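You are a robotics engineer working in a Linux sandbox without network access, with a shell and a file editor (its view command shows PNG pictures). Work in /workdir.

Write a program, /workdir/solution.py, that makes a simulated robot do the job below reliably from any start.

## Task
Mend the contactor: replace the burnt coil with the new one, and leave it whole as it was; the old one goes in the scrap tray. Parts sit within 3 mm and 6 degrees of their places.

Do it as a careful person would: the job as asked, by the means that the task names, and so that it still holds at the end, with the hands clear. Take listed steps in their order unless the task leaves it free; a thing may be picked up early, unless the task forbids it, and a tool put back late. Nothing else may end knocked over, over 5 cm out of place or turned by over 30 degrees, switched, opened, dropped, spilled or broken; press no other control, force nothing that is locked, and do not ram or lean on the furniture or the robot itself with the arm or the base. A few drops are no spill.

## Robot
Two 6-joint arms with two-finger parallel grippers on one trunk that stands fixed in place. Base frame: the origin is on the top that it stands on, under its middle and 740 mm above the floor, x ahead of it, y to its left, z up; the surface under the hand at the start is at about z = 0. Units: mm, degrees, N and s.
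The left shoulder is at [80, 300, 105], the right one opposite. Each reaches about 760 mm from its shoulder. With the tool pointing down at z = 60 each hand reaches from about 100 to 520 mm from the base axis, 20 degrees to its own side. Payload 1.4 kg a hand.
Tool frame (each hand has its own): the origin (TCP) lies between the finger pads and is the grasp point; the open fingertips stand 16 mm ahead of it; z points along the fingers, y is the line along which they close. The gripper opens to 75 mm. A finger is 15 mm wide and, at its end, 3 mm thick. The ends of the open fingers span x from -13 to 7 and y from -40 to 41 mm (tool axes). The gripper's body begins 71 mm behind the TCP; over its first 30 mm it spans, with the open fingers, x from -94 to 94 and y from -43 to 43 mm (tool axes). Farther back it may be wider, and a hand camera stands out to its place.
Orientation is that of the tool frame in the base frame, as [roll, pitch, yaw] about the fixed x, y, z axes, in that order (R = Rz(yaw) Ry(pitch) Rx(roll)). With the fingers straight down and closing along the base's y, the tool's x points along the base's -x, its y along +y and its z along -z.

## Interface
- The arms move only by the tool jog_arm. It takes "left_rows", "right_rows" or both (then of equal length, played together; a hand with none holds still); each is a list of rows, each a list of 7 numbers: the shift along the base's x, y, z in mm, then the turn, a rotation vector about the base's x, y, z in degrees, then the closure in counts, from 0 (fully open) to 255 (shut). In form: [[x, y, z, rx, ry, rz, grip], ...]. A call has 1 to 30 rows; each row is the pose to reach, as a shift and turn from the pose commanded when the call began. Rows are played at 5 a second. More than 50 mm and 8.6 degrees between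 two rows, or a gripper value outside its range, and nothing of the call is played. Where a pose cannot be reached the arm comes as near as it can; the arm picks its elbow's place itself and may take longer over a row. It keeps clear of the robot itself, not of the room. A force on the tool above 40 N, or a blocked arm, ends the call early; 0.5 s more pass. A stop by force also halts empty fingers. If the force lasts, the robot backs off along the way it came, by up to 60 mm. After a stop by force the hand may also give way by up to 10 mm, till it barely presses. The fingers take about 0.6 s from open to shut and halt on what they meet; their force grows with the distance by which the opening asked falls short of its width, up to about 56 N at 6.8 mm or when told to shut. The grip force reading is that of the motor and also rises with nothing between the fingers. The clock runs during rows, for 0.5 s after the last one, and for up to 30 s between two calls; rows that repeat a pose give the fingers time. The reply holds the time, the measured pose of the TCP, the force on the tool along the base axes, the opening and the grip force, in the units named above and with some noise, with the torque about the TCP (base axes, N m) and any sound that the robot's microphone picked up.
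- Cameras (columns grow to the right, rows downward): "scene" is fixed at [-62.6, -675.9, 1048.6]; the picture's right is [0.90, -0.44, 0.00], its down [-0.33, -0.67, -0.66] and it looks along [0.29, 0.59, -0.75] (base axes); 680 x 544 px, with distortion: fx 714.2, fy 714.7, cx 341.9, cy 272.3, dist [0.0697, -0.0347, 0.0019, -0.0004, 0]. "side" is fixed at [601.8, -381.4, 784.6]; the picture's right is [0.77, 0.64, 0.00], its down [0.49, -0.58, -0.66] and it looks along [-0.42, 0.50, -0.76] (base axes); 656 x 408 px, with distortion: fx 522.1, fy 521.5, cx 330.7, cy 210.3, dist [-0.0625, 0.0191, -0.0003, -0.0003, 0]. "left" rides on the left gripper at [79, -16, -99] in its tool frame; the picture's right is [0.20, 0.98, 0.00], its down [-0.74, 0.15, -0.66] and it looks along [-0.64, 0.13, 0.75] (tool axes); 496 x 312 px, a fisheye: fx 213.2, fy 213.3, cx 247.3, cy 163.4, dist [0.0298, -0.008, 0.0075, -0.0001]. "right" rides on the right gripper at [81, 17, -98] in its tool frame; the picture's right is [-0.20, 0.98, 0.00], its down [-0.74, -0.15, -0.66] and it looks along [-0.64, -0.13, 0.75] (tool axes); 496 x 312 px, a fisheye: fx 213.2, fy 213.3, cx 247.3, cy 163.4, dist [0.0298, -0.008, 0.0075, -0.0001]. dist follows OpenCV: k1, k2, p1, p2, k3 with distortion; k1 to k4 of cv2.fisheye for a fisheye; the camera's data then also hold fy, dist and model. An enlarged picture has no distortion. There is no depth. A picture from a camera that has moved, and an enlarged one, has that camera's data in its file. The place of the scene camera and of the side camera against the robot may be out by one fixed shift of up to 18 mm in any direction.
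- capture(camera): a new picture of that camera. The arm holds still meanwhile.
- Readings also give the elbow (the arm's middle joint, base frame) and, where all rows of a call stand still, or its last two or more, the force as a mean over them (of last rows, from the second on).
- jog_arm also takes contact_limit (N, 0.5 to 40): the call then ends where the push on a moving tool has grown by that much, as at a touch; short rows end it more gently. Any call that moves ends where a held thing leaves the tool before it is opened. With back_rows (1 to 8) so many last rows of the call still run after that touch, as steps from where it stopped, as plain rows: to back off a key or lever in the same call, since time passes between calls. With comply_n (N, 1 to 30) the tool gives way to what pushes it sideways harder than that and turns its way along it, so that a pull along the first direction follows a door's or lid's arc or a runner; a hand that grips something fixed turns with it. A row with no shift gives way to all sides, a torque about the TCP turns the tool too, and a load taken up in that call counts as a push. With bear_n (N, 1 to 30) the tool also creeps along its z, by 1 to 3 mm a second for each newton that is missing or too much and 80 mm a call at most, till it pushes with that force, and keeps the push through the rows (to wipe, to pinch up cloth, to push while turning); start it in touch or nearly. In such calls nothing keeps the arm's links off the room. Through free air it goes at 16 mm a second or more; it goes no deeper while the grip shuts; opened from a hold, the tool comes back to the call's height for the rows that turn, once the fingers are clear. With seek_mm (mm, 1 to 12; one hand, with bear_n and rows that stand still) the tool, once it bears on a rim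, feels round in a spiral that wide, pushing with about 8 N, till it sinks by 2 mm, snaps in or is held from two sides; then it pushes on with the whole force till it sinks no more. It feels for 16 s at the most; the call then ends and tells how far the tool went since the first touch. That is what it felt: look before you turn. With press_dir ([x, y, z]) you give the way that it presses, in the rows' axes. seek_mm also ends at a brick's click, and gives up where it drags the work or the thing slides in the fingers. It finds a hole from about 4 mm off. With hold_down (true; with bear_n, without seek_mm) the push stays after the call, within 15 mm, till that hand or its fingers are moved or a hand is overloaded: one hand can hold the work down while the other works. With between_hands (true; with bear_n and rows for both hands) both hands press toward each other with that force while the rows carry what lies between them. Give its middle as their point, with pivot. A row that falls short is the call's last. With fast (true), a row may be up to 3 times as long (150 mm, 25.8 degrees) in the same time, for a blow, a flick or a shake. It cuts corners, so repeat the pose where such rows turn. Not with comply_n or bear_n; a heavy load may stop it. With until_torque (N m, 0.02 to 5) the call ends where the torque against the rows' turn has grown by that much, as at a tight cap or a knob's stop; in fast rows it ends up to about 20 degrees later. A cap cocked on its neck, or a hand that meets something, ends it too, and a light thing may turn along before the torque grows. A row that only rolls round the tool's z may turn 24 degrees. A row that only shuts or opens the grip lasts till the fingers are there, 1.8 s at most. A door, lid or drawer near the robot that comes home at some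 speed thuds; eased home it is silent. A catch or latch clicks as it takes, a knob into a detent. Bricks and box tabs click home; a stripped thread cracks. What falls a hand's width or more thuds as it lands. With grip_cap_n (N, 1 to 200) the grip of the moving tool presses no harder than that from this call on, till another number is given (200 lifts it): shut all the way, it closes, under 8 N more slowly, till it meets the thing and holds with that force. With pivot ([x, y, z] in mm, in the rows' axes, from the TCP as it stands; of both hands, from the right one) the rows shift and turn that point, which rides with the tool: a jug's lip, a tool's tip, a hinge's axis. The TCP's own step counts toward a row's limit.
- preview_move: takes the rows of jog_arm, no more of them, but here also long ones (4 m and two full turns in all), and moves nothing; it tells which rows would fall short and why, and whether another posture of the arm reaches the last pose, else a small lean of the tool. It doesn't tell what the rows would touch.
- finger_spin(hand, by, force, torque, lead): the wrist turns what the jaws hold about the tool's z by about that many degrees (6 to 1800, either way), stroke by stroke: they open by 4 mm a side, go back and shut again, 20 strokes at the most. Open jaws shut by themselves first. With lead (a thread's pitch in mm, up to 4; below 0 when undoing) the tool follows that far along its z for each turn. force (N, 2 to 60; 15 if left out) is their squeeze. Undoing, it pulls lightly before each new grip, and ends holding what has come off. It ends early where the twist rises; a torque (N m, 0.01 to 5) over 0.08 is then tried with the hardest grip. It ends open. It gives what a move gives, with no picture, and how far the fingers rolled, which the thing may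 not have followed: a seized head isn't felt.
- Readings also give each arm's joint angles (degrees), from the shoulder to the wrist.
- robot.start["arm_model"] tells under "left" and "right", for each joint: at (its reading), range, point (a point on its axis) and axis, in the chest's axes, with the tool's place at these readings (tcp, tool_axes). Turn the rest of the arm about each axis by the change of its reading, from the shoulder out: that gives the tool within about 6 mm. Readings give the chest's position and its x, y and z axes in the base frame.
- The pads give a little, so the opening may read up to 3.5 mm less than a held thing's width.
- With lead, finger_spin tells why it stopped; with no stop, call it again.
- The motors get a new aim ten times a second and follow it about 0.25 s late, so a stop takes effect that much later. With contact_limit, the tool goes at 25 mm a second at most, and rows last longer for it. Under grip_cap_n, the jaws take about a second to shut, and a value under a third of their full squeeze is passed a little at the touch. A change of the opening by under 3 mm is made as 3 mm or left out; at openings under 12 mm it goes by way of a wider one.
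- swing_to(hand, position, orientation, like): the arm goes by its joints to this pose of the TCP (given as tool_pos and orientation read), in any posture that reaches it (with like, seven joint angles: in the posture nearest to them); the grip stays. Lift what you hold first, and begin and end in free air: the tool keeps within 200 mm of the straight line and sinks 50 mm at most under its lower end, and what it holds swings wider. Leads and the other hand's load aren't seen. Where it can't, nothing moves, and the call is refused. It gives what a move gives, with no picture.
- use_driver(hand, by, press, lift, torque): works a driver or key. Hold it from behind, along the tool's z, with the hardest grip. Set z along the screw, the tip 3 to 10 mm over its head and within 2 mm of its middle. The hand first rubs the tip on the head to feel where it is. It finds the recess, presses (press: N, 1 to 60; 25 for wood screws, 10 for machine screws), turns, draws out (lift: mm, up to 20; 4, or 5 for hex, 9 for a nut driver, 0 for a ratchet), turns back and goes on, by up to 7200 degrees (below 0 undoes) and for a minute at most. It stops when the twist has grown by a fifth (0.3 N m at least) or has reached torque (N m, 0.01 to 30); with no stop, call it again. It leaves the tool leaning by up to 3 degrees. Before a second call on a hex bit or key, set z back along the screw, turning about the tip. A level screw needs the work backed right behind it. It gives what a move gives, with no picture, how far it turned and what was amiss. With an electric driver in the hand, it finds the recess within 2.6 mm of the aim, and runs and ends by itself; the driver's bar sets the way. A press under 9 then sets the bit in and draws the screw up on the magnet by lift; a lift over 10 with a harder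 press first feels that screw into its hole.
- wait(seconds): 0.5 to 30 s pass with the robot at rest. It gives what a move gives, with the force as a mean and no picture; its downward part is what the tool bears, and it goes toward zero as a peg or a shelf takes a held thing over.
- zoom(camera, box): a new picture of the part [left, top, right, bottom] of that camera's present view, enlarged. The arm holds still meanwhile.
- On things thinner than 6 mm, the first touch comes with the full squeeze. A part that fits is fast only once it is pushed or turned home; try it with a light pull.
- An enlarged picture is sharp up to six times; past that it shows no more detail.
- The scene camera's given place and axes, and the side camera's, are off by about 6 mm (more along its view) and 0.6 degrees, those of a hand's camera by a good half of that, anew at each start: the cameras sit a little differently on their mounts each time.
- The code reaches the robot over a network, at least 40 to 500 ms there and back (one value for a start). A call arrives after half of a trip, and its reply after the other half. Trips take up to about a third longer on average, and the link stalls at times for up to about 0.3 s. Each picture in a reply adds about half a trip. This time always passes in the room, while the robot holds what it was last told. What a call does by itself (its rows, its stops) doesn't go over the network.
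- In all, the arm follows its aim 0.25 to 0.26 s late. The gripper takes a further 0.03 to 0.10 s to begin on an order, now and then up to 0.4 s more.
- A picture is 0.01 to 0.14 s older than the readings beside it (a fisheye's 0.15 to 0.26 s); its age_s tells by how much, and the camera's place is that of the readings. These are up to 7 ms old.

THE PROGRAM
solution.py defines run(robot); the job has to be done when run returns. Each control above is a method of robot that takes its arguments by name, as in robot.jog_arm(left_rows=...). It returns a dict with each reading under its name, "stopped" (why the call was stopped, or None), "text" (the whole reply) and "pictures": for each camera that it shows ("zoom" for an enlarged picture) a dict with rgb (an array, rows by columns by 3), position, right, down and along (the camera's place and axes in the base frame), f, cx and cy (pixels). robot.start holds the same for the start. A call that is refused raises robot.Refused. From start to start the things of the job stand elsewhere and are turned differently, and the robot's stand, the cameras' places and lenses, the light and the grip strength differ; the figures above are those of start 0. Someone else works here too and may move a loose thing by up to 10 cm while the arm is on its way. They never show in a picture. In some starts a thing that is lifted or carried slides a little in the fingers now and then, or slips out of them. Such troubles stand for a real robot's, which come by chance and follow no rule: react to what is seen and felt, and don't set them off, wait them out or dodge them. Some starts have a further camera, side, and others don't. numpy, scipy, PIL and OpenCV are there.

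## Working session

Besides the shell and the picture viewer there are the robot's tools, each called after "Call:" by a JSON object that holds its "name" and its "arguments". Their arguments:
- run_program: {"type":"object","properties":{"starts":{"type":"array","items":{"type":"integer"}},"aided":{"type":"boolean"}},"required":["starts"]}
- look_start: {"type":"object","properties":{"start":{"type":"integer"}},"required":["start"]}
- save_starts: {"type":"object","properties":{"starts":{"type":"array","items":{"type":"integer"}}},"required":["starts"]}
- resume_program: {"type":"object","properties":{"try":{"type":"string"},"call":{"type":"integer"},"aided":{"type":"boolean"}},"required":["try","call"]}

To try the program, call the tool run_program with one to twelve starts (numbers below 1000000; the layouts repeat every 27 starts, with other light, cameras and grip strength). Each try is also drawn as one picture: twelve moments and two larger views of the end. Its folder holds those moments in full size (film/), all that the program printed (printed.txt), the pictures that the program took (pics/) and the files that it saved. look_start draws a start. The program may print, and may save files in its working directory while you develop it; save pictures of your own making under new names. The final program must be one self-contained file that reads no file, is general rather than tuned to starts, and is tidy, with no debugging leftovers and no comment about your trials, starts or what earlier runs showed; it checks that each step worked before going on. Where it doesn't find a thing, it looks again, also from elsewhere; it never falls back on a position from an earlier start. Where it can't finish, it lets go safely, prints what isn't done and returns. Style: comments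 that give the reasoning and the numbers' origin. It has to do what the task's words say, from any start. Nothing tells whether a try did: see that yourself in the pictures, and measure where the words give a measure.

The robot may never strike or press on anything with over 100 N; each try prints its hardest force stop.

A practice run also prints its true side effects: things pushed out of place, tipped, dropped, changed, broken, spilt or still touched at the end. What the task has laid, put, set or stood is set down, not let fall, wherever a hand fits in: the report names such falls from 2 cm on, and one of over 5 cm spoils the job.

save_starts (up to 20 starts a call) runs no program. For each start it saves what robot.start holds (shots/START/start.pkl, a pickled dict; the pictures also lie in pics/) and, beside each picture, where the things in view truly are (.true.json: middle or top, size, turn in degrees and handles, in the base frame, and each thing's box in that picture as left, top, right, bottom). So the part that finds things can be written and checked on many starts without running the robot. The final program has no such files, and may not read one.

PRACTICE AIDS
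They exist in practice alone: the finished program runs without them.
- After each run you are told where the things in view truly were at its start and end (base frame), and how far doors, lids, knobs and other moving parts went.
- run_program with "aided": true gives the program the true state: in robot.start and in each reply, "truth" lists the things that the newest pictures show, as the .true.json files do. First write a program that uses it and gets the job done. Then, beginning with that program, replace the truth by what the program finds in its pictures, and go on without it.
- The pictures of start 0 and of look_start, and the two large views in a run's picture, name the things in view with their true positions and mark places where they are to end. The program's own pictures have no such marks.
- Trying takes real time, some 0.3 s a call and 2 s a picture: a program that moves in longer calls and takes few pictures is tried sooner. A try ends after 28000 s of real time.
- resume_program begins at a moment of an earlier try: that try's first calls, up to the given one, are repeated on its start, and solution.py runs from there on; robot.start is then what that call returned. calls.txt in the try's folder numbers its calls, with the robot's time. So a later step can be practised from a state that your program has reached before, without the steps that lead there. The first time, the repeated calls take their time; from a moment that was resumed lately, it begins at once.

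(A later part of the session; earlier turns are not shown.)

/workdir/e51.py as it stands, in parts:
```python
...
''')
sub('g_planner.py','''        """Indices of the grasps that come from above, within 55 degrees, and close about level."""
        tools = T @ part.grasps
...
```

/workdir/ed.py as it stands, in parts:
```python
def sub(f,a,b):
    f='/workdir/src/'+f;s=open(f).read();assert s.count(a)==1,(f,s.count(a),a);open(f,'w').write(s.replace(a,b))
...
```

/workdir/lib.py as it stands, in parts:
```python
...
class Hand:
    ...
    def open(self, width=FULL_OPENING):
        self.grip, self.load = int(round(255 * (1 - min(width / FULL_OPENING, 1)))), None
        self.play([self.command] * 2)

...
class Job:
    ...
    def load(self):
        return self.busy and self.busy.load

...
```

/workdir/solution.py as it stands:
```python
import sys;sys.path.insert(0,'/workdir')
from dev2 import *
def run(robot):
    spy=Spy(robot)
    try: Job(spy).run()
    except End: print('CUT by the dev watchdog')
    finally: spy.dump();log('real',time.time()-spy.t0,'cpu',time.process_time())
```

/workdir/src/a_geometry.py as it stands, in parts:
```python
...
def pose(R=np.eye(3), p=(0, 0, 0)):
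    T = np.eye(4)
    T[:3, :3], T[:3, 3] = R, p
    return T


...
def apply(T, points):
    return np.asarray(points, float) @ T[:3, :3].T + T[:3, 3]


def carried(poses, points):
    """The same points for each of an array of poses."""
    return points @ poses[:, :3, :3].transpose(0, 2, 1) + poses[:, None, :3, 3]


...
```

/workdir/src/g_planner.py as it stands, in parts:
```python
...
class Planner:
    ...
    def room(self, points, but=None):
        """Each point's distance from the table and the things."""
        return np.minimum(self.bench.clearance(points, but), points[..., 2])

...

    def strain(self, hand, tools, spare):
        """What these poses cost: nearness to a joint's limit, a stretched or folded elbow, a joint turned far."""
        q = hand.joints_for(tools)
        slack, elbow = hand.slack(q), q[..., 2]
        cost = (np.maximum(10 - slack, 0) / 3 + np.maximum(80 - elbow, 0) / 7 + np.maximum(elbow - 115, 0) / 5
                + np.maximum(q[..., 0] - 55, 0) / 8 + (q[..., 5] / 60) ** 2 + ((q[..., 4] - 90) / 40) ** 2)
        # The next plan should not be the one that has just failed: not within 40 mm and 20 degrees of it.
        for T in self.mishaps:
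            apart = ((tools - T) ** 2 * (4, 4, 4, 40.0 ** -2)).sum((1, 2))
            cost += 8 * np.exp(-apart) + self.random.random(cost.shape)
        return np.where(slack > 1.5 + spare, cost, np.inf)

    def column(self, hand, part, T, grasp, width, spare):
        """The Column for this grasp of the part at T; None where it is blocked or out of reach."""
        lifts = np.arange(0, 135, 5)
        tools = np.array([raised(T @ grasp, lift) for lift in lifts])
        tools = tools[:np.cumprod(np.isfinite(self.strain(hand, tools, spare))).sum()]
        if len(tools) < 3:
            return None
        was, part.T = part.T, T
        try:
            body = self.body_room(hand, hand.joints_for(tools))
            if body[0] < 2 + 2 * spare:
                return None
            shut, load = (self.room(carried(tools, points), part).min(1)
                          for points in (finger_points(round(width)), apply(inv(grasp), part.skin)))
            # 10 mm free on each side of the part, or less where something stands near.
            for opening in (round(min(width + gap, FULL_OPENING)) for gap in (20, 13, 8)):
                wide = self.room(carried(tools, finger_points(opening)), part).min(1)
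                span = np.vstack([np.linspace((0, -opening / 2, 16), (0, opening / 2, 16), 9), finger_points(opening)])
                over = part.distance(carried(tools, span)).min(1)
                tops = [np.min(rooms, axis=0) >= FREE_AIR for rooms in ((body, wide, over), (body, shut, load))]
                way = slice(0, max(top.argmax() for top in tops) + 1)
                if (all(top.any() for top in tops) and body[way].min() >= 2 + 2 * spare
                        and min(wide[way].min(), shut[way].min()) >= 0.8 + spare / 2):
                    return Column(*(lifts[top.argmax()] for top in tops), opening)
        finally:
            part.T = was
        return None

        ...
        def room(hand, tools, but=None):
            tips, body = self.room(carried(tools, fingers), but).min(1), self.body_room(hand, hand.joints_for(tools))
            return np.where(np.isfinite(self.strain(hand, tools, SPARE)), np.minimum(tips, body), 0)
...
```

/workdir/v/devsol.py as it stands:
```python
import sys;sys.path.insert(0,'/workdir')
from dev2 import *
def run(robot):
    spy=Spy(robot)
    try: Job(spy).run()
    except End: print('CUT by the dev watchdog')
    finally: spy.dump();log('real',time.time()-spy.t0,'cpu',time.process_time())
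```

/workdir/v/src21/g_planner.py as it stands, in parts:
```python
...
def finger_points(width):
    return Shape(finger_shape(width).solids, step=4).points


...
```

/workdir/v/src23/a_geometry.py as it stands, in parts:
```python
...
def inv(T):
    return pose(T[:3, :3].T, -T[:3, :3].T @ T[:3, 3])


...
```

View /workdir/runs/045_start219/film.png

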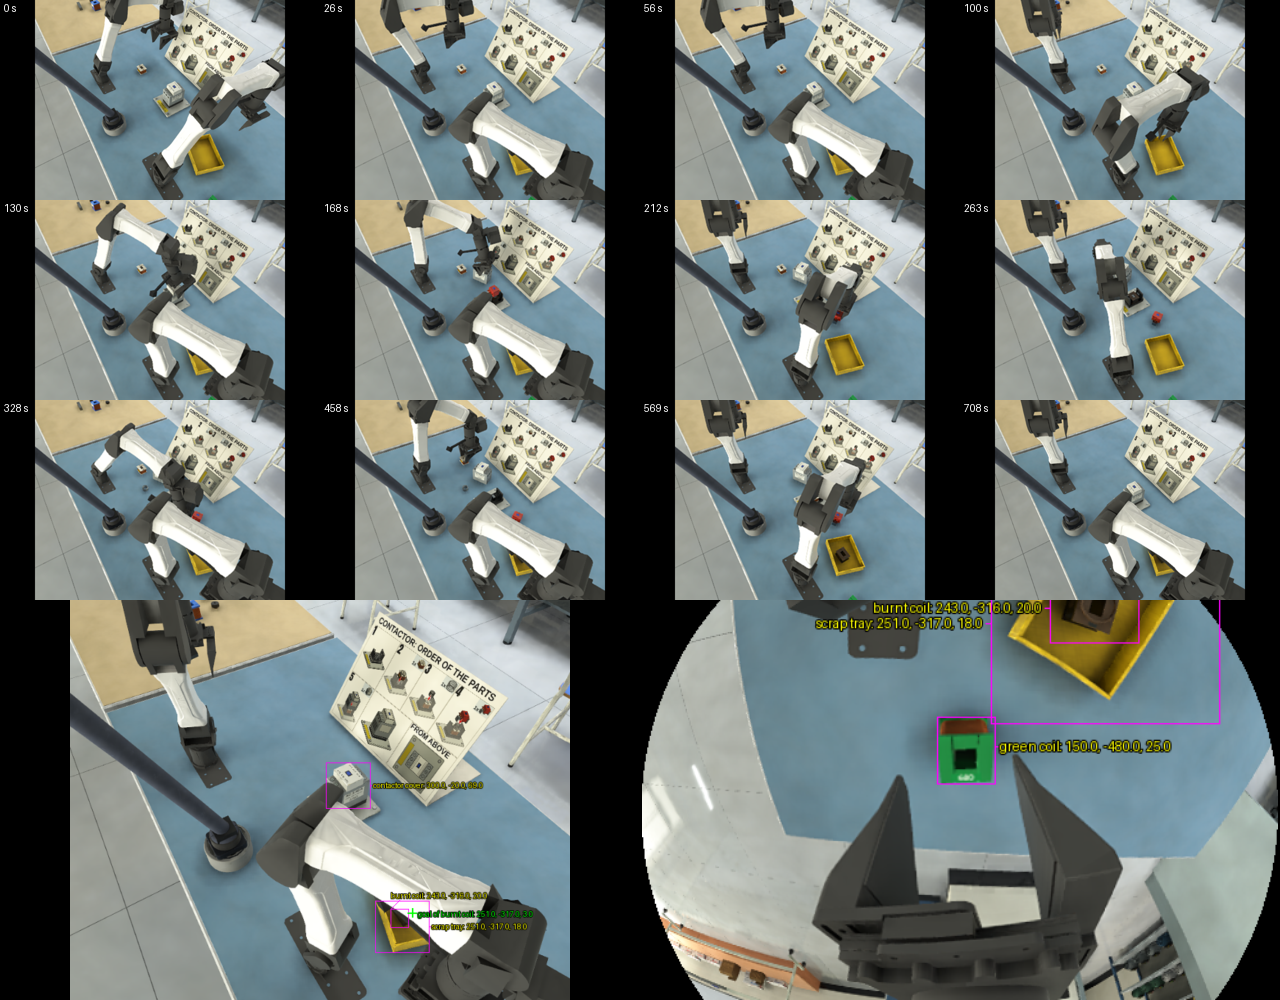

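```bash
cd /workdir && cat t96.py; cat t83.py; sed -n 175,186p runs/045_start219/calls.txt | cut -c1-260; ls runs/045_start219/film; grep -n "leaving\|taking" runs/045_start219/log.txt | cut -c1-200
```

```text
import sys,pickle,glob,os,cv2,numpy as np
from dv import mont
d=sys.argv[1];start,calls=pickle.load(open(d+'/calls.pkl','rb'))
files=[f for f in sorted(glob.glob(d+'/pics/*.png'),key=lambda f:int(os.path.basename(f).split('_')[0])) if '/000_' not in f]
at={};k=0
for n,c in enumerate(calls,1):
    for p in c[2]['pictures']: at[n]=files[k];k+=1
ims=[]
for n in map(int,sys.argv[2:]):
    n=min(at,key=lambda m:abs(m-n));im=cv2.imread(at[n]);s=400/max(im.shape[:2]);im=cv2.resize(im,None,fx=s,fy=s,interpolation=cv2.INTER_AREA)
    o=np.zeros((400,400,3),np.uint8);o[:im.shape[0],:im.shape[1]]=im;cv2.putText(o,f'{n} {calls[n-1][0]}',(4,16),0,.55,(0,0,255),2);ims.append(o)
mont(ims,'v/a.png',3)
from dev2 import *
import time
d=sys.argv[1]
rb=Replay(d,until=int(sys.argv[2]));j=Job(rb)
try: j.run()
except End: print('ended at',N[0])
b=j.bench
for t in b.standing(): print(t.name,t.known,untwist(t.T).round())
pickle.dump(([(t.T,t.known) for t in b.things],b.bare,b.clutter,[(h.error,h.arm.limits,h.mount) for h in j.hands]),open(f'v/state{d[-3:]}.pkl','wb'))
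175 345.9 s jog_arm
176 347.1 s jog_arm
177 347.2 s zoom
178 349.1 s jog_arm
179 351.5 s jog_arm
180 351.6 s zoom
181 353.7 s jog_arm
182 354.5 s jog_arm
183 356.9 s jog_arm
184 362.8 s jog_arm
185 364.0 s jog_arm
186 364.1 s zoom
00_0s.png
01_26s.png
02_56s.png
03_100s.png
04_130s.png
05_168s.png
06_212s.png
07_263s.png
08_328s.png
09_458s.png
10_569s.png
11_708s.png
58:[46]   taking left cover q=[ 57.  22.  87.  58. 107.  56.] grasp=[ -6.   0.  59.   0. -20.   0.] w=56 (60, 95, 75)
87:[66]   leaving table [334. 148.   0.   0.   0. -60.] q=[ 28.   2. 117.  41.  79. -31.] hold=[ -5.6  -0.2  59.3  -0.5 -21.1  -0.3]
98:[82]   taking right carrier q=[51. 18. 89. 60. 98. 49.] grasp=[ -5.   0.  36.   0. -10.   0.] w=40 (45, 30, 60)
123:[97]   leaving table [ 334. -164.    0.    0.    0.   30.] q=[ 28.   7. 116.  43.  90.  -2.] hold=[-4.2  0.1 35.9 -0.5 -9.9 -0.1]
134:[114]   taking right spring q=[51. 15. 99. 48. 95. 19.] grasp=[ -5.  -3.  22.   4. -15.  30.] w=30 (30, 25, 50)
176:[124]   leaving table [214. 124.   0.   0.   0.  30.] q=[70. 37. 77. 48. 91.  9.] hold=[ -5.   -2.9  24.4   4.8 -13.8  30.9]
198:[141]   taking left burnt coil q=[ 57.  23.  95.  49. 108.  56.] grasp=[ -6.   0.  24.   0. -20.   0.] w=46 (35, 55, 66)
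223:[155]   leaving table [ 238. -140.    0.    0.    0.  -60.] q=[69. 37. 77. 43. 93.  8.] hold=[ -5.7   0.   23.1   0.3 -19.9  -0.1]
234:[172]   taking right burnt coil q=[ 40.  27. 102.  71.  86.   9.] grasp=[ -0.  -1.  27. -20.  20.  88.] w=38 (35, 25, 58)
248:[183]   taking right burnt coil q=[ 67.  14. 120.  58. 109. -51.] grasp=[  1.  -0.  27. -39.   0. 176.] w=46 (35, 15, 66)
267:[195]   leaving tray [ 252. -315.    5.    0.    0.  180.] q=[ -3.  16. 117.  68.  91.  -3.] hold=[   1.9    0.    27.2   38.9   -0.5 -175.5]
280:[211]   taking left new coil q=[  9.  14. 116.  62.  88.  12.] grasp=[-2.  0. 26.  0. 15.  0.] w=46 (35, 15, 66)
301:[225]   leaving table [310. 316.   0.   0.   0.   0.] q=[ -1.  22. 104.  66.  92.  -1.] hold=[-1.9 -0.2 27.1  0.5 14.9  0.1]
311:[239]   taking left new coil q=[ -2.   9. 118.  51.  91.  -2.] grasp=[-4.  0. 26.  0. -0.  0.] w=46 (35, 15, 66)
328:[250]   leaving seat [296. -18.  20.   0.   0.   1.] q=[50. 35. 77. 66. 91. 51.] hold=[-2.7 -0.1 27.6 -0.   0.1  0. ]
365:[279]   taking right spring q=[70. 36. 79. 45. 93. 10.] grasp=[ -5.  -3.  22.   4. -15.  30.] w=30 (30, 15, 50)
405:[291]   leaving seat [296. -18.  48.   0.   0.   1.] q=[51. 15. 98. 49. 95. 19.] hold=[ -4.5  -2.5  24.7   4.2 -14.2  30.8]
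444:[307]   taking right carrier q=[ 27.   7. 117.  43.  89.  -2.] grasp=[ -5.   0.  36.   0. -10.   0.] w=40 (45, 15, 60)
462:[317]   leaving seat [296. -18.  54.   0.   0.   1.] q=[50. 18. 88. 62. 98. 49.] hold=[ -3.6  -0.1  38.4  -0.4 -10.6  -0.5]
504:[352]   taking left cover q=[ 29.   6. 112.  47.  82. -31.] grasp=[ -5.   0.  60.   0. -15.   0.] w=56 (60, 15, 75)
527:[367]   leaving seat [296. -18.  24.   0.   0.   1.] q=[ 55.  24.  84.  61. 103.  54.] hold=[ -5.7  -0.2  60.5  -0.1 -14.9  -0.2]
```

```bash
cd /workdir && python3 t96.py runs/045_start219 172 177 180 186 189 200 && python3 - <<'EOF'
import pickle
s,c=pickle.load(open('/workdir/runs/045_start219/calls.pkl','rb'))
for n in (178,179,181,182): print(n,c[n-1][2]['text'][:900].replace('\n',' | '));print()
EOF
```

```text
178 time: 349.1 | left_tool_pos: [123.1, 446.9, 163.8] | left_orientation: [-179.8, 1.8, -110.0] | left_contact_force: [-0.6, 1.1, -0.6] | left_ft_torque: [0.01, 0.01, -0.03] | left_grip_width: 65.3 | left_grip_force: 0.1 | left_joint angles: [-67.6, -15.8, 0.0, 109.0, 85.0, 89.8, 2.4] | left_elbow: [39.9, 252.2, 359.0] | right_tool_pos: [235.9, -129.7, 57.9] | right_orientation: [178.9, -20.3, -149.4] | right_contact_force: [0.9, 1.4, 0.4] | right_ft_torque: [-0.03, -0.01, 0.03] | right_grip_width: 57.8 | right_grip_force: 0.0 | right_joint angles: [39.7, 23.9, 0.0, 98.0, 78.1, 85.8, 8.5] | right_elbow: [158.1, -218.9, 346.0] | right joints allow a turn about the tool's z of: [110.0, -130.0] | chest position: [0.0, 0.2, 105.0] | chest axes: [[1.0, 0.0, 0.0], [0.0, 1.0, 0.0], [0.0, 0.0, 1.0]]

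179 time: 351.5 | left_tool_pos: [123.1, 447.0, 163.8] | left_orientation: [-179.8, 1.8, -110.0] | left_contact_force: [-0.2, -0.3, -0.3] | left_ft_torque: [0.0, -0.01, 0.0] | left_grip_width: 65.3 | left_grip_force: 0.1 | left_joint angles: [-67.6, -15.8, 0.0, 109.0, 85.0, 89.8, 2.4] | left_elbow: [39.9, 252.2, 359.0] | right_tool_pos: [234.8, -130.3, 29.6] | right_orientation: [178.9, -20.4, -149.0] | right_contact_force: [1.6, 1.5, 3.4] | right_ft_torque: [-0.01, -0.26, 0.07] | right_grip_width: 57.8 | right_grip_force: 0.0 | right_joint angles: [39.8, 25.9, 0.0, 101.9, 72.2, 85.9, 8.3] | right_elbow: [163.9, -213.0, 342.0] | right joints allow a turn about the tool's z of: [110.0, -130.0] | chest position: [0.0, 0.2, 105.0] | chest axes: [[1.0, 0.0, 0.0], [0.0, 1.0, 0.0], [0.0, 0.0, 1.0]]

181 time: 353.7 | left_tool_pos: [123.1, 447.0, 163.9] | left_orientation: [-179.8, 1.8, -110.0] | left_contact_force: [0.0, 0.4, -0.4] | left_ft_torque: [0.01, -0.02, -0.01] | left_grip_width: 65.3 | left_grip_force: 0.0 | left_joint angles: [-67.6, -15.8, 0.0, 108.9, 85.0, 89.8, 2.4] | left_elbow: [39.9, 252.2, 359.0] | right_tool_pos: [234.7, -130.6, 29.9] | right_orientation: [179.0, -21.1, -149.1] | right_contact_force: [0.4, 0.2, 5.7] | right_ft_torque: [-0.04, -0.4, 0.11] | right_grip_width: 57.8 | right_grip_force: 0.2 | right_joint angles: [39.8, 26.5, 0.0, 101.4, 72.9, 85.8, 8.2] | right_elbow: [165.9, -211.9, 341.2] | right joints allow a turn about the tool's z of: [110.0, -130.0] | chest position: [0.0, 0.2, 105.0] | chest axes: [[1.0, 0.0, 0.0001], [0.0, 1.0, 0.0], [-0.0001, 0.0, 1.0]]

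182 time: 354.5 | left_tool_pos: [123.1, 447.0, 163.9] | left_orientation: [-179.8, 1.8, -110.0] | left_contact_force: [0.1, 1.0, 1.0] | left_ft_torque: [-0.03, -0.01, 0.0] | left_grip_width: 65.3 | left_grip_force: 0.1 | left_joint angles: [-67.6, -15.8, 0.0, 108.9, 85.0, 89.8, 2.4] | left_elbow: [39.9, 252.2, 359.0] | right_tool_pos: [234.5, -130.9, 30.7] | right_orientation: [179.1, -21.1, -149.0] | right_contact_force: [-0.6, -0.5, 0.2] | right_ft_torque: [0.02, 0.04, -0.02] | right_grip_width: 57.8 | right_grip_force: 0.1 | right_joint angles: [39.8, 26.4, 0.0, 101.3, 73.0, 85.9, 8.3] | right_elbow: [165.9, -211.9, 341.2] | right joints allow a turn about the tool's z of: [110.0, -130.0] | chest position: [0.0, 0.2, 105.0] | chest axes: [[1.0, 0.0, 0.0], [0.0, 1.0, 0.0], [0.0, 0.0, 1.0]]
```

View /workdir/v/a.png

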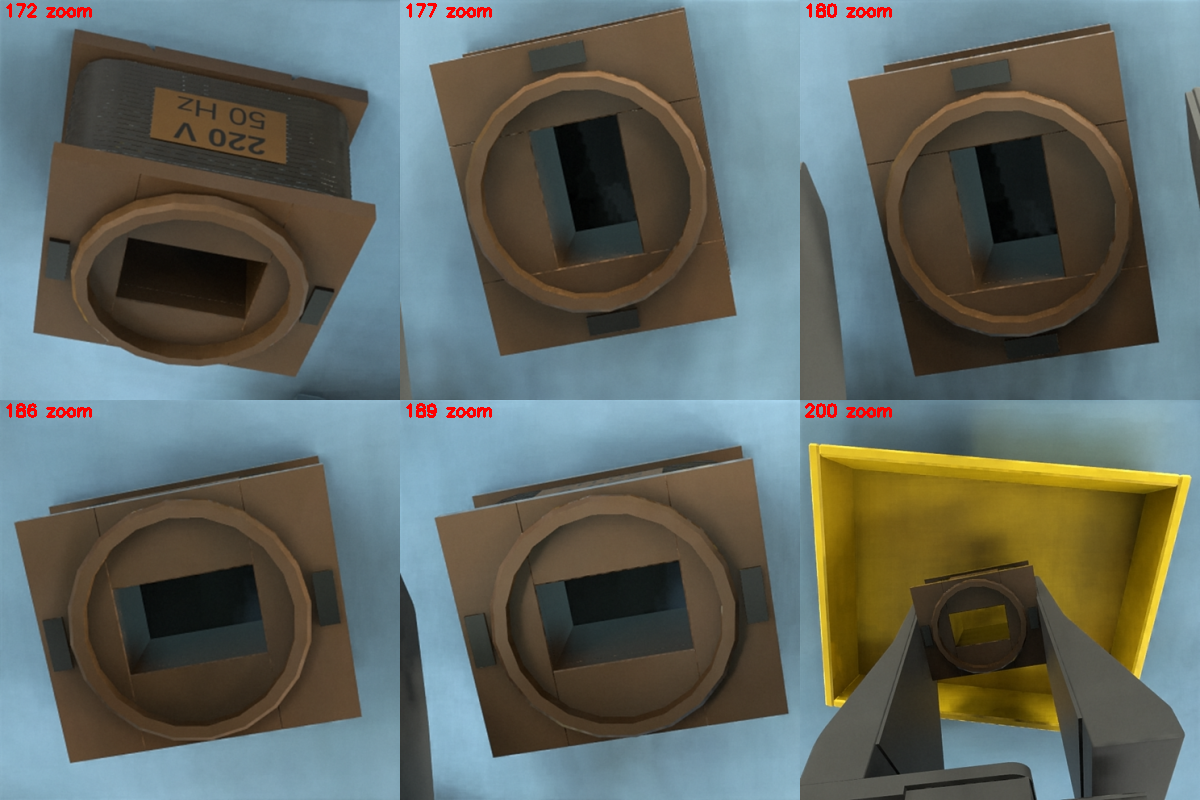

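```bash
cd /workdir && cat > e47.py <<'EOF'
from ed import *
sub('g_planner.py','''    def strain(self, hand, tools, spare):
''','''    def finger_room(self, tools, width, but, spare):
        """The fingers' least room in each pose. Their roots need more: a turn by 2 degrees moves them by 4 mm."""
        points = finger_points(round(width))
        return (self.room(carried(tools, points), but) - 3 * spare * (points[:, 2] < -44)).min(1)

    def strain(self, hand, tools, spare):
''')
sub('g_planner.py','''            shut, load = (self.room(carried(tools, points), part).min(1)
                          for points in (finger_points(round(width)), apply(inv(grasp), part.skin)))
''','''            shut = self.finger_room(tools, width, part, spare)
            load = self.room(carried(tools, apply(inv(grasp), part.skin)), part).min(1)
''')
sub('g_planner.py','''                wide = self.room(carried(tools, finger_points(opening)), part).min(1)
''','''                wide = self.finger_room(tools, opening, part, spare)
''')
EOF
python3 e47.py; python3 build.py; awk 'length>120' src/*.py; sed -n 45,225p src/a_geometry.py; cat src/c_vision.py src/d_kinematics.py
```

```text
def apply(T, points):
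    return np.asarray(points, float) @ T[:3, :3].T + T[:3, 3]


def carried(poses, points):
    """The same points for each of an array of poses."""
    return points @ poses[:, :3, :3].transpose(0, 2, 1) + poses[:, None, :3, 3]


def turned(T, point, turn):
    """The pose T after the turn by a rotation vector about a point."""
    return shift(*point) @ spin(*turn) @ shift(*-point) @ T


def raised(T, height):
    return shift(0, 0, height) @ T


def twist(d):
    """The pose of a shift d[:3] and a rotation vector d[3:]."""
    return shift(*d[:3]) @ spin(*d[3:])


def untwist(T):
    return np.r_[T[:3, 3], Rotation.from_matrix(T[:3, :3]).as_rotvec(degrees=True)]


def between(A, B):
    """Shift and rotation vector, both in the outer axes, that take pose A to pose B."""
    return np.r_[B[:3, 3] - A[:3, 3], untwist(pose(B[:3, :3] @ A[:3, :3].T))[3:]]


def moved(A, d):
    """The inverse of between()."""
    return pose(spin(*d[3:])[:3, :3] @ A[:3, :3], A[:3, 3] + d[:3])


def size(v):
    return float(np.linalg.norm(v))


def level(v):
    """The horizontal direction of a vector."""
    return v * (1, 1, 0) / size(v[:2])


def lean(T):
    """How far a pose's z stands from the vertical."""
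    return float(np.degrees(np.arccos(np.clip(T[2, 2], -1, 1))))


def heading(T):
    return float(np.degrees(np.arctan2(T[1, 0] - T[0, 1], T[0, 0] + T[1, 1])))


def line(A, B, mm=8.0, degrees=4.0):
    """Poses at even steps from A (left out) to B."""
    d = between(A, B)
    n = int(max(1, np.ceil(size(d[:3]) / mm), np.ceil(size(d[3:]) / degrees)))
    k = np.arange(1, n + 1)[:, None] / n
    T = np.tile(np.eye(4), (n, 1, 1))
    T[:, :3, :3] = Rotation.from_rotvec(k * d[3:], degrees=True).as_matrix() @ A[:3, :3]
    T[:, :3, 3] = A[:3, 3] + k * d[:3]
    return T


class Solid:
    """A convex body of one colour: the hull of some points."""

    def __init__(self, points, colour, outlined=True):
        self.points, self.colour = np.array(points, float), np.array(colour, float)
        hull = ConvexHull(self.points)
        faces = hull.equations
        same = np.abs(faces[:, None] - faces[None]).max(2) < 1e-5
        self.planes = faces[same.argmax(1) == np.arange(len(faces))]
        on = np.abs(self.points @ self.planes[:, :3].T + self.planes[:, 3]) < 1e-5
        self.edges = [(self.points[i], self.points[j]) for i in hull.vertices for j in hull.vertices
                      if outlined and i < j and (on[i] & on[j]).sum() >= 2]

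    def distance(self, points):
        """No more than each point's distance from the body, and negative inside it."""
        return (self.planes[:, :3] @ points.T + self.planes[:, 3:]).max(0)

    def placed(self, T):
        return Solid(apply(T, self.points), self.colour, bool(self.edges))


def both(a):
    return (-a, a)


def side(sign, a, b):
    return tuple(sorted((sign * a, sign * b)))


def block(x, y, z, colour, top=0.0, foot=0.0, outlined=True):
    """A box over these ranges, its top and foot chamfered by so much."""
    levels = {(z[0], foot), (z[0] + foot, 0), (z[1] - top, 0), (z[1], top)}
    return Solid([(a, b, h) for h, e in sorted(levels) for a in (x[0] + e, x[1] - e) for b in (y[0] + e, y[1] - e)],
                 colour, outlined)


def disc(x, y, radius, z, colour):
    a = np.radians(np.arange(12) * 30)
    return Solid([(x + radius * np.cos(t), y + radius * np.sin(t), h) for t in a for h in z], colour)


class Shape:
    """Solids that move together, with sample points along their edges."""

    def __init__(self, solids, step=1.5, keep=None):
        self.solids = solids
        points, tangents = [np.zeros((0, 3))], [np.zeros((0, 3))]
        for a, b in (edge for solid in solids for edge in solid.edges):
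            length = size(b - a)
            if length > 1.2:
                n = max(1, int(length / step))
                points.append(a + np.outer((np.arange(n) + 0.5) / n, b - a))
                tangents.append(np.tile((b - a) / length, (n, 1)))
        self.points, self.tangents = np.vstack(points), np.vstack(tangents)
        if keep is not None:
            wanted = keep(self.points)
            self.points, self.tangents = self.points[wanted], self.tangents[wanted]
        corners = np.vstack([solid.points for solid in solids])
        self.hull = corners[ConvexHull(corners).vertices]
        self.low, self.high = corners.min(0), corners.max(0)
        self.middle = (self.low + self.high) / 2

    def outline(self, T):
        """Points and tangents of the edges, for the shape at T in a camera's frame."""
        return apply(T, self.points), self.tangents @ T[:3, :3].T

    def cast(self, origin, rays):
        """Depth, colour and normal of what each ray meets first."""
        depth, colour, normal = np.full(len(rays), np.inf), np.zeros((len(rays), 3)), np.zeros((len(rays), 3))
        for solid in self.solids:
            slope = rays @ solid.planes[:, :3].T
            slope[np.abs(slope) < 1e-12] = 1e-12
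            t = -(solid.planes[:, :3] @ origin + solid.planes[:, 3]) / slope
            enter = np.where(slope < 0, t, -np.inf)
            face, enter = enter.argmax(1), enter.max(1)
            hit = (enter < np.where(slope > 0, t, np.inf).min(1)) & (enter > 0) & (enter < depth)
            depth[hit], colour[hit], normal[hit] = enter[hit], solid.colour, solid.planes[face[hit], :3]
        return depth, colour, normal


class Helix(Shape):
    """A right-hand spring about z, with flat ends. Its outline depends on where it is seen from."""

    def __init__(self, radius, wire, height, turns, flat, colour):
        self.solids, self.wire, self.colour = [], wire, np.array(colour, float)
        k = np.linspace(0, turns, turns * 80)
        rise = np.clip((k - flat) / (turns - 2 * flat), 0, 1)
        angle = 2 * np.pi * k
        self.core = np.c_[radius * np.sin(angle), -radius * np.cos(angle), wire + (height - 2 * wire) * rise]
        along = np.gradient(self.core, axis=0)
        self.points, self.tangents = self.core, along / np.linalg.norm(along, axis=1)[:, None]
        a = np.radians(np.arange(16) * 22.5)
        self.hull = np.array([((radius + wire) * np.cos(t), (radius + wire) * np.sin(t), h)
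                              for t in a for h in (0, height)])
        self.low, self.high = self.hull.min(0), self.hull.max(0)
        self.middle = (self.low + self.high) / 2

    def outline(self, T):
        X, along = super().outline(T)
        out = np.cross(along, X)
        out *= self.wire / np.linalg.norm(out, axis=1)[:, None]
        return np.vstack([X + out, X - out]), np.vstack([along, along])

    def cast(self, origin, rays):
        length = np.linalg.norm(rays, axis=1)
        to = self.core - origin
        ahead = (rays / length[:, None]) @ to.T
        # The wire is taken as a string of beads, a little thinner so that it leaves its own outline free.
        hit = (to ** 2).sum(1) - ahead ** 2 < (0.93 * self.wire) ** 2
        depth = np.where(hit & (ahead > 0), ahead + self.wire, np.inf).min(1) / length
        return depth, np.tile(self.colour, (len(rays), 1)), np.zeros((len(rays), 3))


# ----------------------------------------------------------------------------------------------
# Vision: a shape's edges are projected into a picture and drawn to the edges found there.
# ----------------------------------------------------------------------------------------------

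# A true fit finds 70 to 99 % of the edges, but a shape in a wrong lie can still find 60 %, and the spring even more.
GOOD, FAIR, SURE, CERTAIN = 0.45, 0.55, 0.7, 0.82


class View:
    """A picture without distortion; T is the camera's pose, as well as it is known."""

    def __init__(self, picture, scale=1.0):
        self.rgb = cv2.resize(picture["rgb"], None, fx=scale, fy=scale, interpolation=cv2.INTER_AREA)
        self.f = scale * picture["f"]
        self.centre = (np.array([picture["cx"], picture["cy"]]) + 0.5) * scale - 0.5
        axes = np.array([picture["right"], picture["down"], picture["along"]]).T
        self.T = pose(Rotation.from_matrix(axes).as_matrix(), picture["position"])
        self.smooth = cv2.GaussianBlur(self.rgb.astype(np.float32), (0, 0), 0.7)

    def pixels(self, X):
        return X[..., :2] / np.maximum(X[..., 2:], 1e-3) * self.f + self.centre

    def rays(self, uv):
        return np.c_[(uv - self.centre) / self.f, np.ones(len(uv))]

    def inside(self, uv, border=3):
        return ((uv > border) & (uv < np.array(self.rgb.shape[1::-1]) - 1 - border)).all(-1)

    def on_level(self, uv, z):
        """Where these pixels' rays cross the height z."""
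        rays = self.rays(np.asarray(uv, float)) @ self.T[:3, :3].T
        return self.T[:3, 3] + rays * ((z - self.T[2, 3]) / np.minimum(rays[:, 2:], -1e-3))


class WideView(View):
    """A hand camera's whole picture, through its fisheye lens."""

    def __init__(self, picture):
        super().__init__(picture)
        self.dist = picture["dist"]

    def pixels(self, X):
        r = np.linalg.norm(X[..., :2], axis=-1, keepdims=True) + 1e-9
        angle = np.minimum(np.arctan2(r, X[..., 2:]), 1.5)
        return X[..., :2] / r * self.radius(angle) + self.centre

    def radius(self, angle):
        return self.f * angle * np.polyval([*self.dist[::-1], 1], angle ** 2)

    def rays(self, uv):
        angles, r = np.linspace(0, 1.5, 100), np.linalg.norm(uv - self.centre, axis=1)[:, None] + 1e-9
        return np.c_[(uv - self.centre) / r * np.tan(np.interp(r, self.radius(angles), angles)), np.ones(len(uv))]

    def shows(self, X):
        """The lens's round picture ends about 65 degrees from its axis, and is poor beyond 60."""
        return self.inside(self.pixels(X)) & (X[..., 2] > 0.5 * np.linalg.norm(X, axis=-1))

    def box_for(self, X):
        """The box to enlarge so that these points show, as far as they lie within the lens's angle.

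        An enlargement is the undistorted square round the box's corners, which towards the lens's rim is
        much wider than the box. So the box's sides are moved till its corners span just the points.
        """
        def sides(span):
            (left, top), (right, bottom), (x, y) = *span, span.mean(0)
            uv = self.pixels(np.array([(left, y, 1), (x, top, 1), (right, y, 1), (x, bottom, 1)]))
            return uv[range(4), [0, 1, 0, 1]].reshape(2, 2)
        flat = X[:, :2] / np.maximum(X[:, 2:], 1e-3)
        flat /= np.maximum(np.linalg.norm(flat, axis=1)[:, None] / np.tan(np.radians(60)), 1)
        wanted = sides(np.array([flat.min(0), flat.max(0)])) + [[-5], [5]]
        box, limit = wanted.copy(), np.array(self.rgb.shape[1::-1])
        for _ in range(20):
            corners = self.rays(np.array([(u, v) for u in box[:, 0] for v in box[:, 1]]))[:, :2]
            box += 0.4 * (wanted - sides(np.array([corners.min(0), corners.max(0)])))
            low = np.clip(np.minimum(box[0], box.mean(0) - 12), 0, limit - 24)
            box = np.array([low, np.clip(box[1], low + 24, limit)])
        return [int(round(v)) for v in box.ravel()]


def trace(scene, rays):
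    """Depth, colour, normal and index of what each ray meets; scene lists (shape, pose in the camera)."""
    depth, normal = np.full(len(rays), np.inf), np.zeros((len(rays), 3))
    colour, which = np.tile(np.array(MAT, float), (len(rays), 1)), np.full(len(rays), -1)
    for k, (shape, T) in enumerate(scene):
        corners = apply(T, shape.hull)
        near = np.arange(len(rays))
        if corners[:, 2].min() > 1:
            flat = corners[:, :2] / corners[:, 2:]
            near = np.flatnonzero(((rays[:, :2] >= flat.min(0)) & (rays[:, :2] <= flat.max(0))).all(1))
        if len(near) and corners[:, 2].max() > 1:
            d, c, n = shape.cast(inv(T)[:3, 3], rays[near] @ T[:3, :3])
            first = d < depth[near]
            i = near[first]
            depth[i], colour[i], normal[i], which[i] = d[first], c[first], n[first] @ T[:3, :3].T, k
    return depth, colour, normal, which


def hue(colour):
    """Colour without its brightness; the added 30 keeps the grain of dark pixels out of it."""
    return (colour + 10) / (colour.sum(-1, keepdims=True) + 30)


class Edges:
    """The edge points of a shape that a view should show, with the colours due on their two sides."""

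    def __init__(self, view, shape, T, others=()):
        scene = [(shape, T), *others]
        X, along = shape.outline(T)
        uv = view.pixels(X)
        tangent = view.pixels(X + 0.01 * along) - uv
        length = np.linalg.norm(tangent, axis=1)
        # An edge that points at the camera has no direction in the picture.
        i = np.flatnonzero((X[:, 2] > 20) & view.inside(uv) & (length > 0.002 * view.f / np.abs(X[:, 2])))
        i = i[trace(scene, view.rays(uv[i]))[0] > X[i, 2] - 0.35]
        normal = np.c_[-tangent[i, 1], tangent[i, 0]] / length[i, None]
        a, b = (trace(scene, view.rays(uv[i] + s * 0.8 * normal)) for s in (-1, 1))
        # It shows only where colour, facing or depth differ across it.
        real = ((np.abs(a[1] - b[1]).max(1) > 1) | (np.linalg.norm(a[2] - b[2], axis=1) > 0.9)
                | (np.abs(np.minimum(a[0], 1e4) - np.minimum(b[0], 1e4)) > 5))
        self.view, self.X, self.uv, self.normal = view, X[i][real], uv[i][real], normal[real]
        before, after = a[1][real], b[1][real]
        # Shading changes brightness up to about twofold, so only a larger step has a sure sign.
        ratio = np.log(after.sum(1) / before.sum(1))
        self.brighter = np.sign(ratio) * (np.abs(ratio) > 0.75)
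        step = hue(after) - hue(before)
        self.tint = step * (np.linalg.norm(step, axis=1) > 0.07)[:, None]
        self.sure = (self.brighter != 0) | self.tint.any(1)

    def __len__(self):
        return len(self.X)

    def candidates(self, reach, count):
        """Offsets (pixels, along the normal) and weights of the best edges within reach of each point."""
        s = np.arange(-reach - 2, reach + 3.0)
        tangent = np.c_[self.normal[:, 1], -self.normal[:, 0]]
        strip = 0
        for k in (-1.5, 0, 1.5):
            at = (self.uv[:, None] + s[:, None] * self.normal[:, None] + k * tangent[:, None]).astype(np.float32)
            strip = strip + cv2.remap(self.view.smooth, at[..., 0], at[..., 1], cv2.INTER_LINEAR,
                                      borderMode=cv2.BORDER_REPLICATE) / 3
        slope = (strip[:, 2:] - strip[:, :-2]) / 2
        right = slope.sum(2) * self.brighter[:, None] >= 0
        right &= np.einsum("nsk,nk->ns", hue(strip[:, 2:]) - hue(strip[:, :-2]), self.tint) >= 0
        r = np.linalg.norm(slope, axis=2)
        a, b, c = r[:, :-2], r[:, 1:-1], r[:, 2:]
        # 2.5 grey levels a pixel is above the grain; from 6 on, more contrast adds little weight.
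        strength = np.where((b >= a) & (b > c) & (b > 2.5) & right[:, 1:-1], b, 0)
        pick = np.arange(len(r))[:, None], np.argsort(-strength, axis=1)[:, :count]
        strength = strength[pick]
        fine = 0.5 * (a - c)[pick] / np.minimum((a - 2 * b + c)[pick], -1e-6) * (strength > 0)
        return pick[1] - reach + fine, strength / (strength + 6)

    def jacobian(self, T):
        """Pixels along each normal for a small twist of the frame T."""
        X, n = self.X, self.normal
        g = self.view.f * np.c_[n / X[:, 2:], -(n * X[:, :2]).sum(1) / X[:, 2] ** 2]
        return np.c_[g @ T[:3, :3], np.radians(np.cross(X - T[:3, 3], g)) @ T[:3, :3]]


class Fit:
    """The pose T of a shape in a camera's frame, from a guess and the spread of its error.

    The spread is six standard deviations (or a 6 x 6 root of the covariance) for the shift and turn
    of the frame `about`, which is given in the shape's own frame. quality is the share of the edges
    that were found where the result puts them, and closeness their mean match.
    """

    def __init__(self, view, shape, guess, spread, others=(), about=np.eye(4), wide=1):
        root = np.diag(spread) if np.ndim(spread) == 1 else np.asarray(spread)
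        frame0 = frame = guess @ about
        self.T, self.closeness, self.information = guess, 0.0, np.zeros((6, 6))
        for reach in [None] * wide + [8, 4]:
            edges = Edges(view, shape, frame @ inv(about), others)
            if len(edges) < 12:
                self.quality, self.count = 0.0, 0
                return
            plain = edges.jacobian(frame)
            self.J, self.prior = plain @ root, np.linalg.solve(root, untwist(inv(frame0) @ frame))
            # Neighbouring points share their errors, so they count as 120 independent ones at most.
            self.share = min(1, 120 / len(edges))
            if reach is None:
                u = self.search(edges)
            else:
                self.offsets, self.weights = edges.candidates(reach, 3)
                u, _, weight, found = self.refine(np.zeros(6), reach / 3, 0.9)
                # A few points fit something by chance, so ten more count as not found. Edges with a sure sign
                # tell most, so the share among all edges counts only as much as ten of those.
                hit, self.count, self.closeness = found > 0.15, len(edges), found.mean()
                self.quality = (hit[edges.sure].sum() + 10 * hit.sum() / (self.count + 10)) / (edges.sure.sum() + 10)
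                self.information = plain.T @ (plain * weight[:, None])
            frame = frame @ twist(root @ u)
            self.T = frame @ inv(about)

    @property
    def merit(self):
        """To choose between fits: one that hides most of the shape behind something has little to get wrong."""
        return self.quality * self.count / (self.count + 100)

    def beats(self, likelier):
        """Whether this fit is so clearly the better one that it replaces that of a likelier pose."""
        return likelier is None or self.merit > likelier.merit + 0.06

    def refine(self, u, first, last):
        """Least squares with soft matches, whose width in pixels shrinks from first to last."""
        for width in np.geomspace(first, last, 8):
            match = self.weights * np.exp(-0.5 * ((self.offsets - (self.J @ u)[:, None]) / width) ** 2)
            total = match.sum(1)
            weight = total / (total + 0.1) * self.share / width ** 2
            aim = (match * self.offsets).sum(1) / (total + 1e-9)
            u = np.linalg.solve(self.J.T @ (self.J * weight[:, None]) + np.eye(6),
                                self.J.T @ (weight * aim) - self.prior)
        found = match.max(1)
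        return u, found.sum() * self.share - 0.5 * ((u + self.prior) ** 2).sum(), weight, found

    def search(self, edges):
        """Scores many poses within the spread and refines the best, so that a near edge cannot trap the fit."""
        reach = int(np.clip(2.5 * np.linalg.norm(self.J, axis=1).max(), 6, 60))
        self.offsets, self.weights = edges.candidates(reach, 8)
        random = np.random.default_rng(0)
        trials = 1.2 * random.normal(size=(3000, 6))
        trials[0] = 0
        width, some = max(1.5, reach / 10), random.permutation(len(edges))[:300]
        grid = np.arange(-reach - 1, reach + 2)
        nearness = np.exp(-0.5 * ((grid - self.offsets[some, :, None]) / width) ** 2)
        table = (self.weights[some, :, None] * nearness).max(1)
        table[:, [0, -1]] = 0
        at = np.clip(np.rint(trials @ self.J[some].T).astype(int) + reach + 1, 0, len(grid) - 1)
        best = np.argsort(-table[np.arange(len(some)), at].sum(1))[:20]
        return max((self.refine(trials[k], width, 1.2) for k in best), key=lambda r: r[1])[0]


# ----------------------------------------------------------------------------------------------
# An arm: a turntable, three parallel joints and a two-joint wrist, so it can be solved in closed form.
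# ----------------------------------------------------------------------------------------------

def signed_angle(a, b, axis):
    """The turn about the axis that takes a towards b (radians); any of them may be an array of vectors."""
    along = (a * axis).sum(-1) * (b * axis).sum(-1)
    return np.arctan2((np.cross(a, b) * axis).sum(-1), (a * b).sum(-1) - along)


def rotations(axis, angle):
    return Rotation.from_rotvec(axis * angle[:, None]).as_matrix()


class Kinematics:
    """Joint angles and tool poses in the base frame; one of them or an array at a time."""

    def __init__(self, start, name):
        model, chest = start["arm_model"][name], np.array(start["chest position"])
        real = np.linalg.norm(model["axis"], axis=1) > 0.5  # one of the seven listed joints is a blank
        self.at, self.limits = np.array(model["at"])[real], np.array(model["range"])[real]
        self.points, axes = np.array(model["point"])[real] + chest, np.array(model["axis"])[real]
        self.axes = axes / np.linalg.norm(axes, axis=1)[:, None]
        self.tool = pose(Rotation.from_matrix(np.array(model["tool_axes"]).T).as_matrix(), model["tcp"] + chest)
        # The last two axes meet in the wrist's middle, which lies in the arm's upright plane.
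        self.wrist = self.points[5] + self.axes[5] * (self.axes[5] @ (self.points[4] - self.points[5]))
        self.points[4] = self.wrist
        self.normal = self.axes[1]
        self.outward = np.cross(self.normal, UP)

    def links(self, q):
        """How each of the six links has moved from where the model lists it."""
        T, moves = np.eye(4), []
        for point, axis, angle in zip(self.points, self.axes, np.radians(np.atleast_2d(q) - self.at).T):
            step = np.tile(np.eye(4), (len(angle), 1, 1))
            step[:, :3, :3] = rotations(axis, angle)
            step[:, :3, 3] = point - step[:, :3, :3] @ point
            T = T @ step
            moves.append(T)
        return moves

    def forward(self, q):
        return (self.links(q)[-1] @ self.tool).reshape(np.shape(q)[:-1] + (4, 4))

    def joints(self, tools):
        """Joint angles; too far gives a straight elbow. Two more rounds take out what the model's rounding leaves."""
        aims = wanted = np.reshape(tools, (-1, 4, 4))
        for _ in range(2):
            aims = aims @ inv(self.forward(self.solve(aims))) @ wanted
        return self.solve(aims).reshape(np.shape(tools)[:-2] + (6,))

    def solve(self, tools):
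        foot = self.points[0]
        R = tools[:, :3, :3] @ self.tool[:3, :3].T
        wrist = tools[:, :3, 3] + R @ (self.wrist - self.tool[:3, 3])
        swing = signed_angle(self.wrist - foot, wrist - foot, UP)
        back = rotations(UP, -swing)
        R, planar = back @ R, np.einsum("nij,nj->ni", back, wrist - foot) + foot
        roll_axis = R @ self.axes[5]
        tip = signed_angle(self.axes[5], roll_axis, self.normal)
        tipped = rotations(self.normal, tip)
        yaw_axis = tipped @ self.axes[4]
        yaw = signed_angle(tipped @ self.axes[5], roll_axis, yaw_axis)
        roll = signed_angle(rotations(yaw_axis, yaw) @ tipped @ self.axes[4], R @ self.axes[4], roll_axis)

        def flat(v):
            """In the arm's plane, as a complex number whose angle grows with the parallel joints."""
            return v @ self.outward - 1j * v[..., 2]
        upper, fore = flat(self.points[2] - self.points[1]), flat(self.points[3] - self.points[2])
        reach = flat(planar - tipped @ (self.wrist - self.points[3]) - self.points[1])
        bend = (abs(reach) ** 2 - abs(upper) ** 2 - abs(fore) ** 2) / (2 * abs(upper) * abs(fore))
        elbow = np.arccos(np.clip(bend, -1, 1)) - np.angle(fore / upper)
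        shoulder = np.angle(reach / (upper + fore * np.exp(1j * elbow)))
        return self.at + np.degrees(np.c_[swing * self.axes[0, 2], shoulder, elbow, tip - shoulder - elbow, yaw, roll])
```

```bash
cd /workdir && cp lib.py v/lib46.py && cp v/devsol.py solution.py
```

```text
(no output)
```

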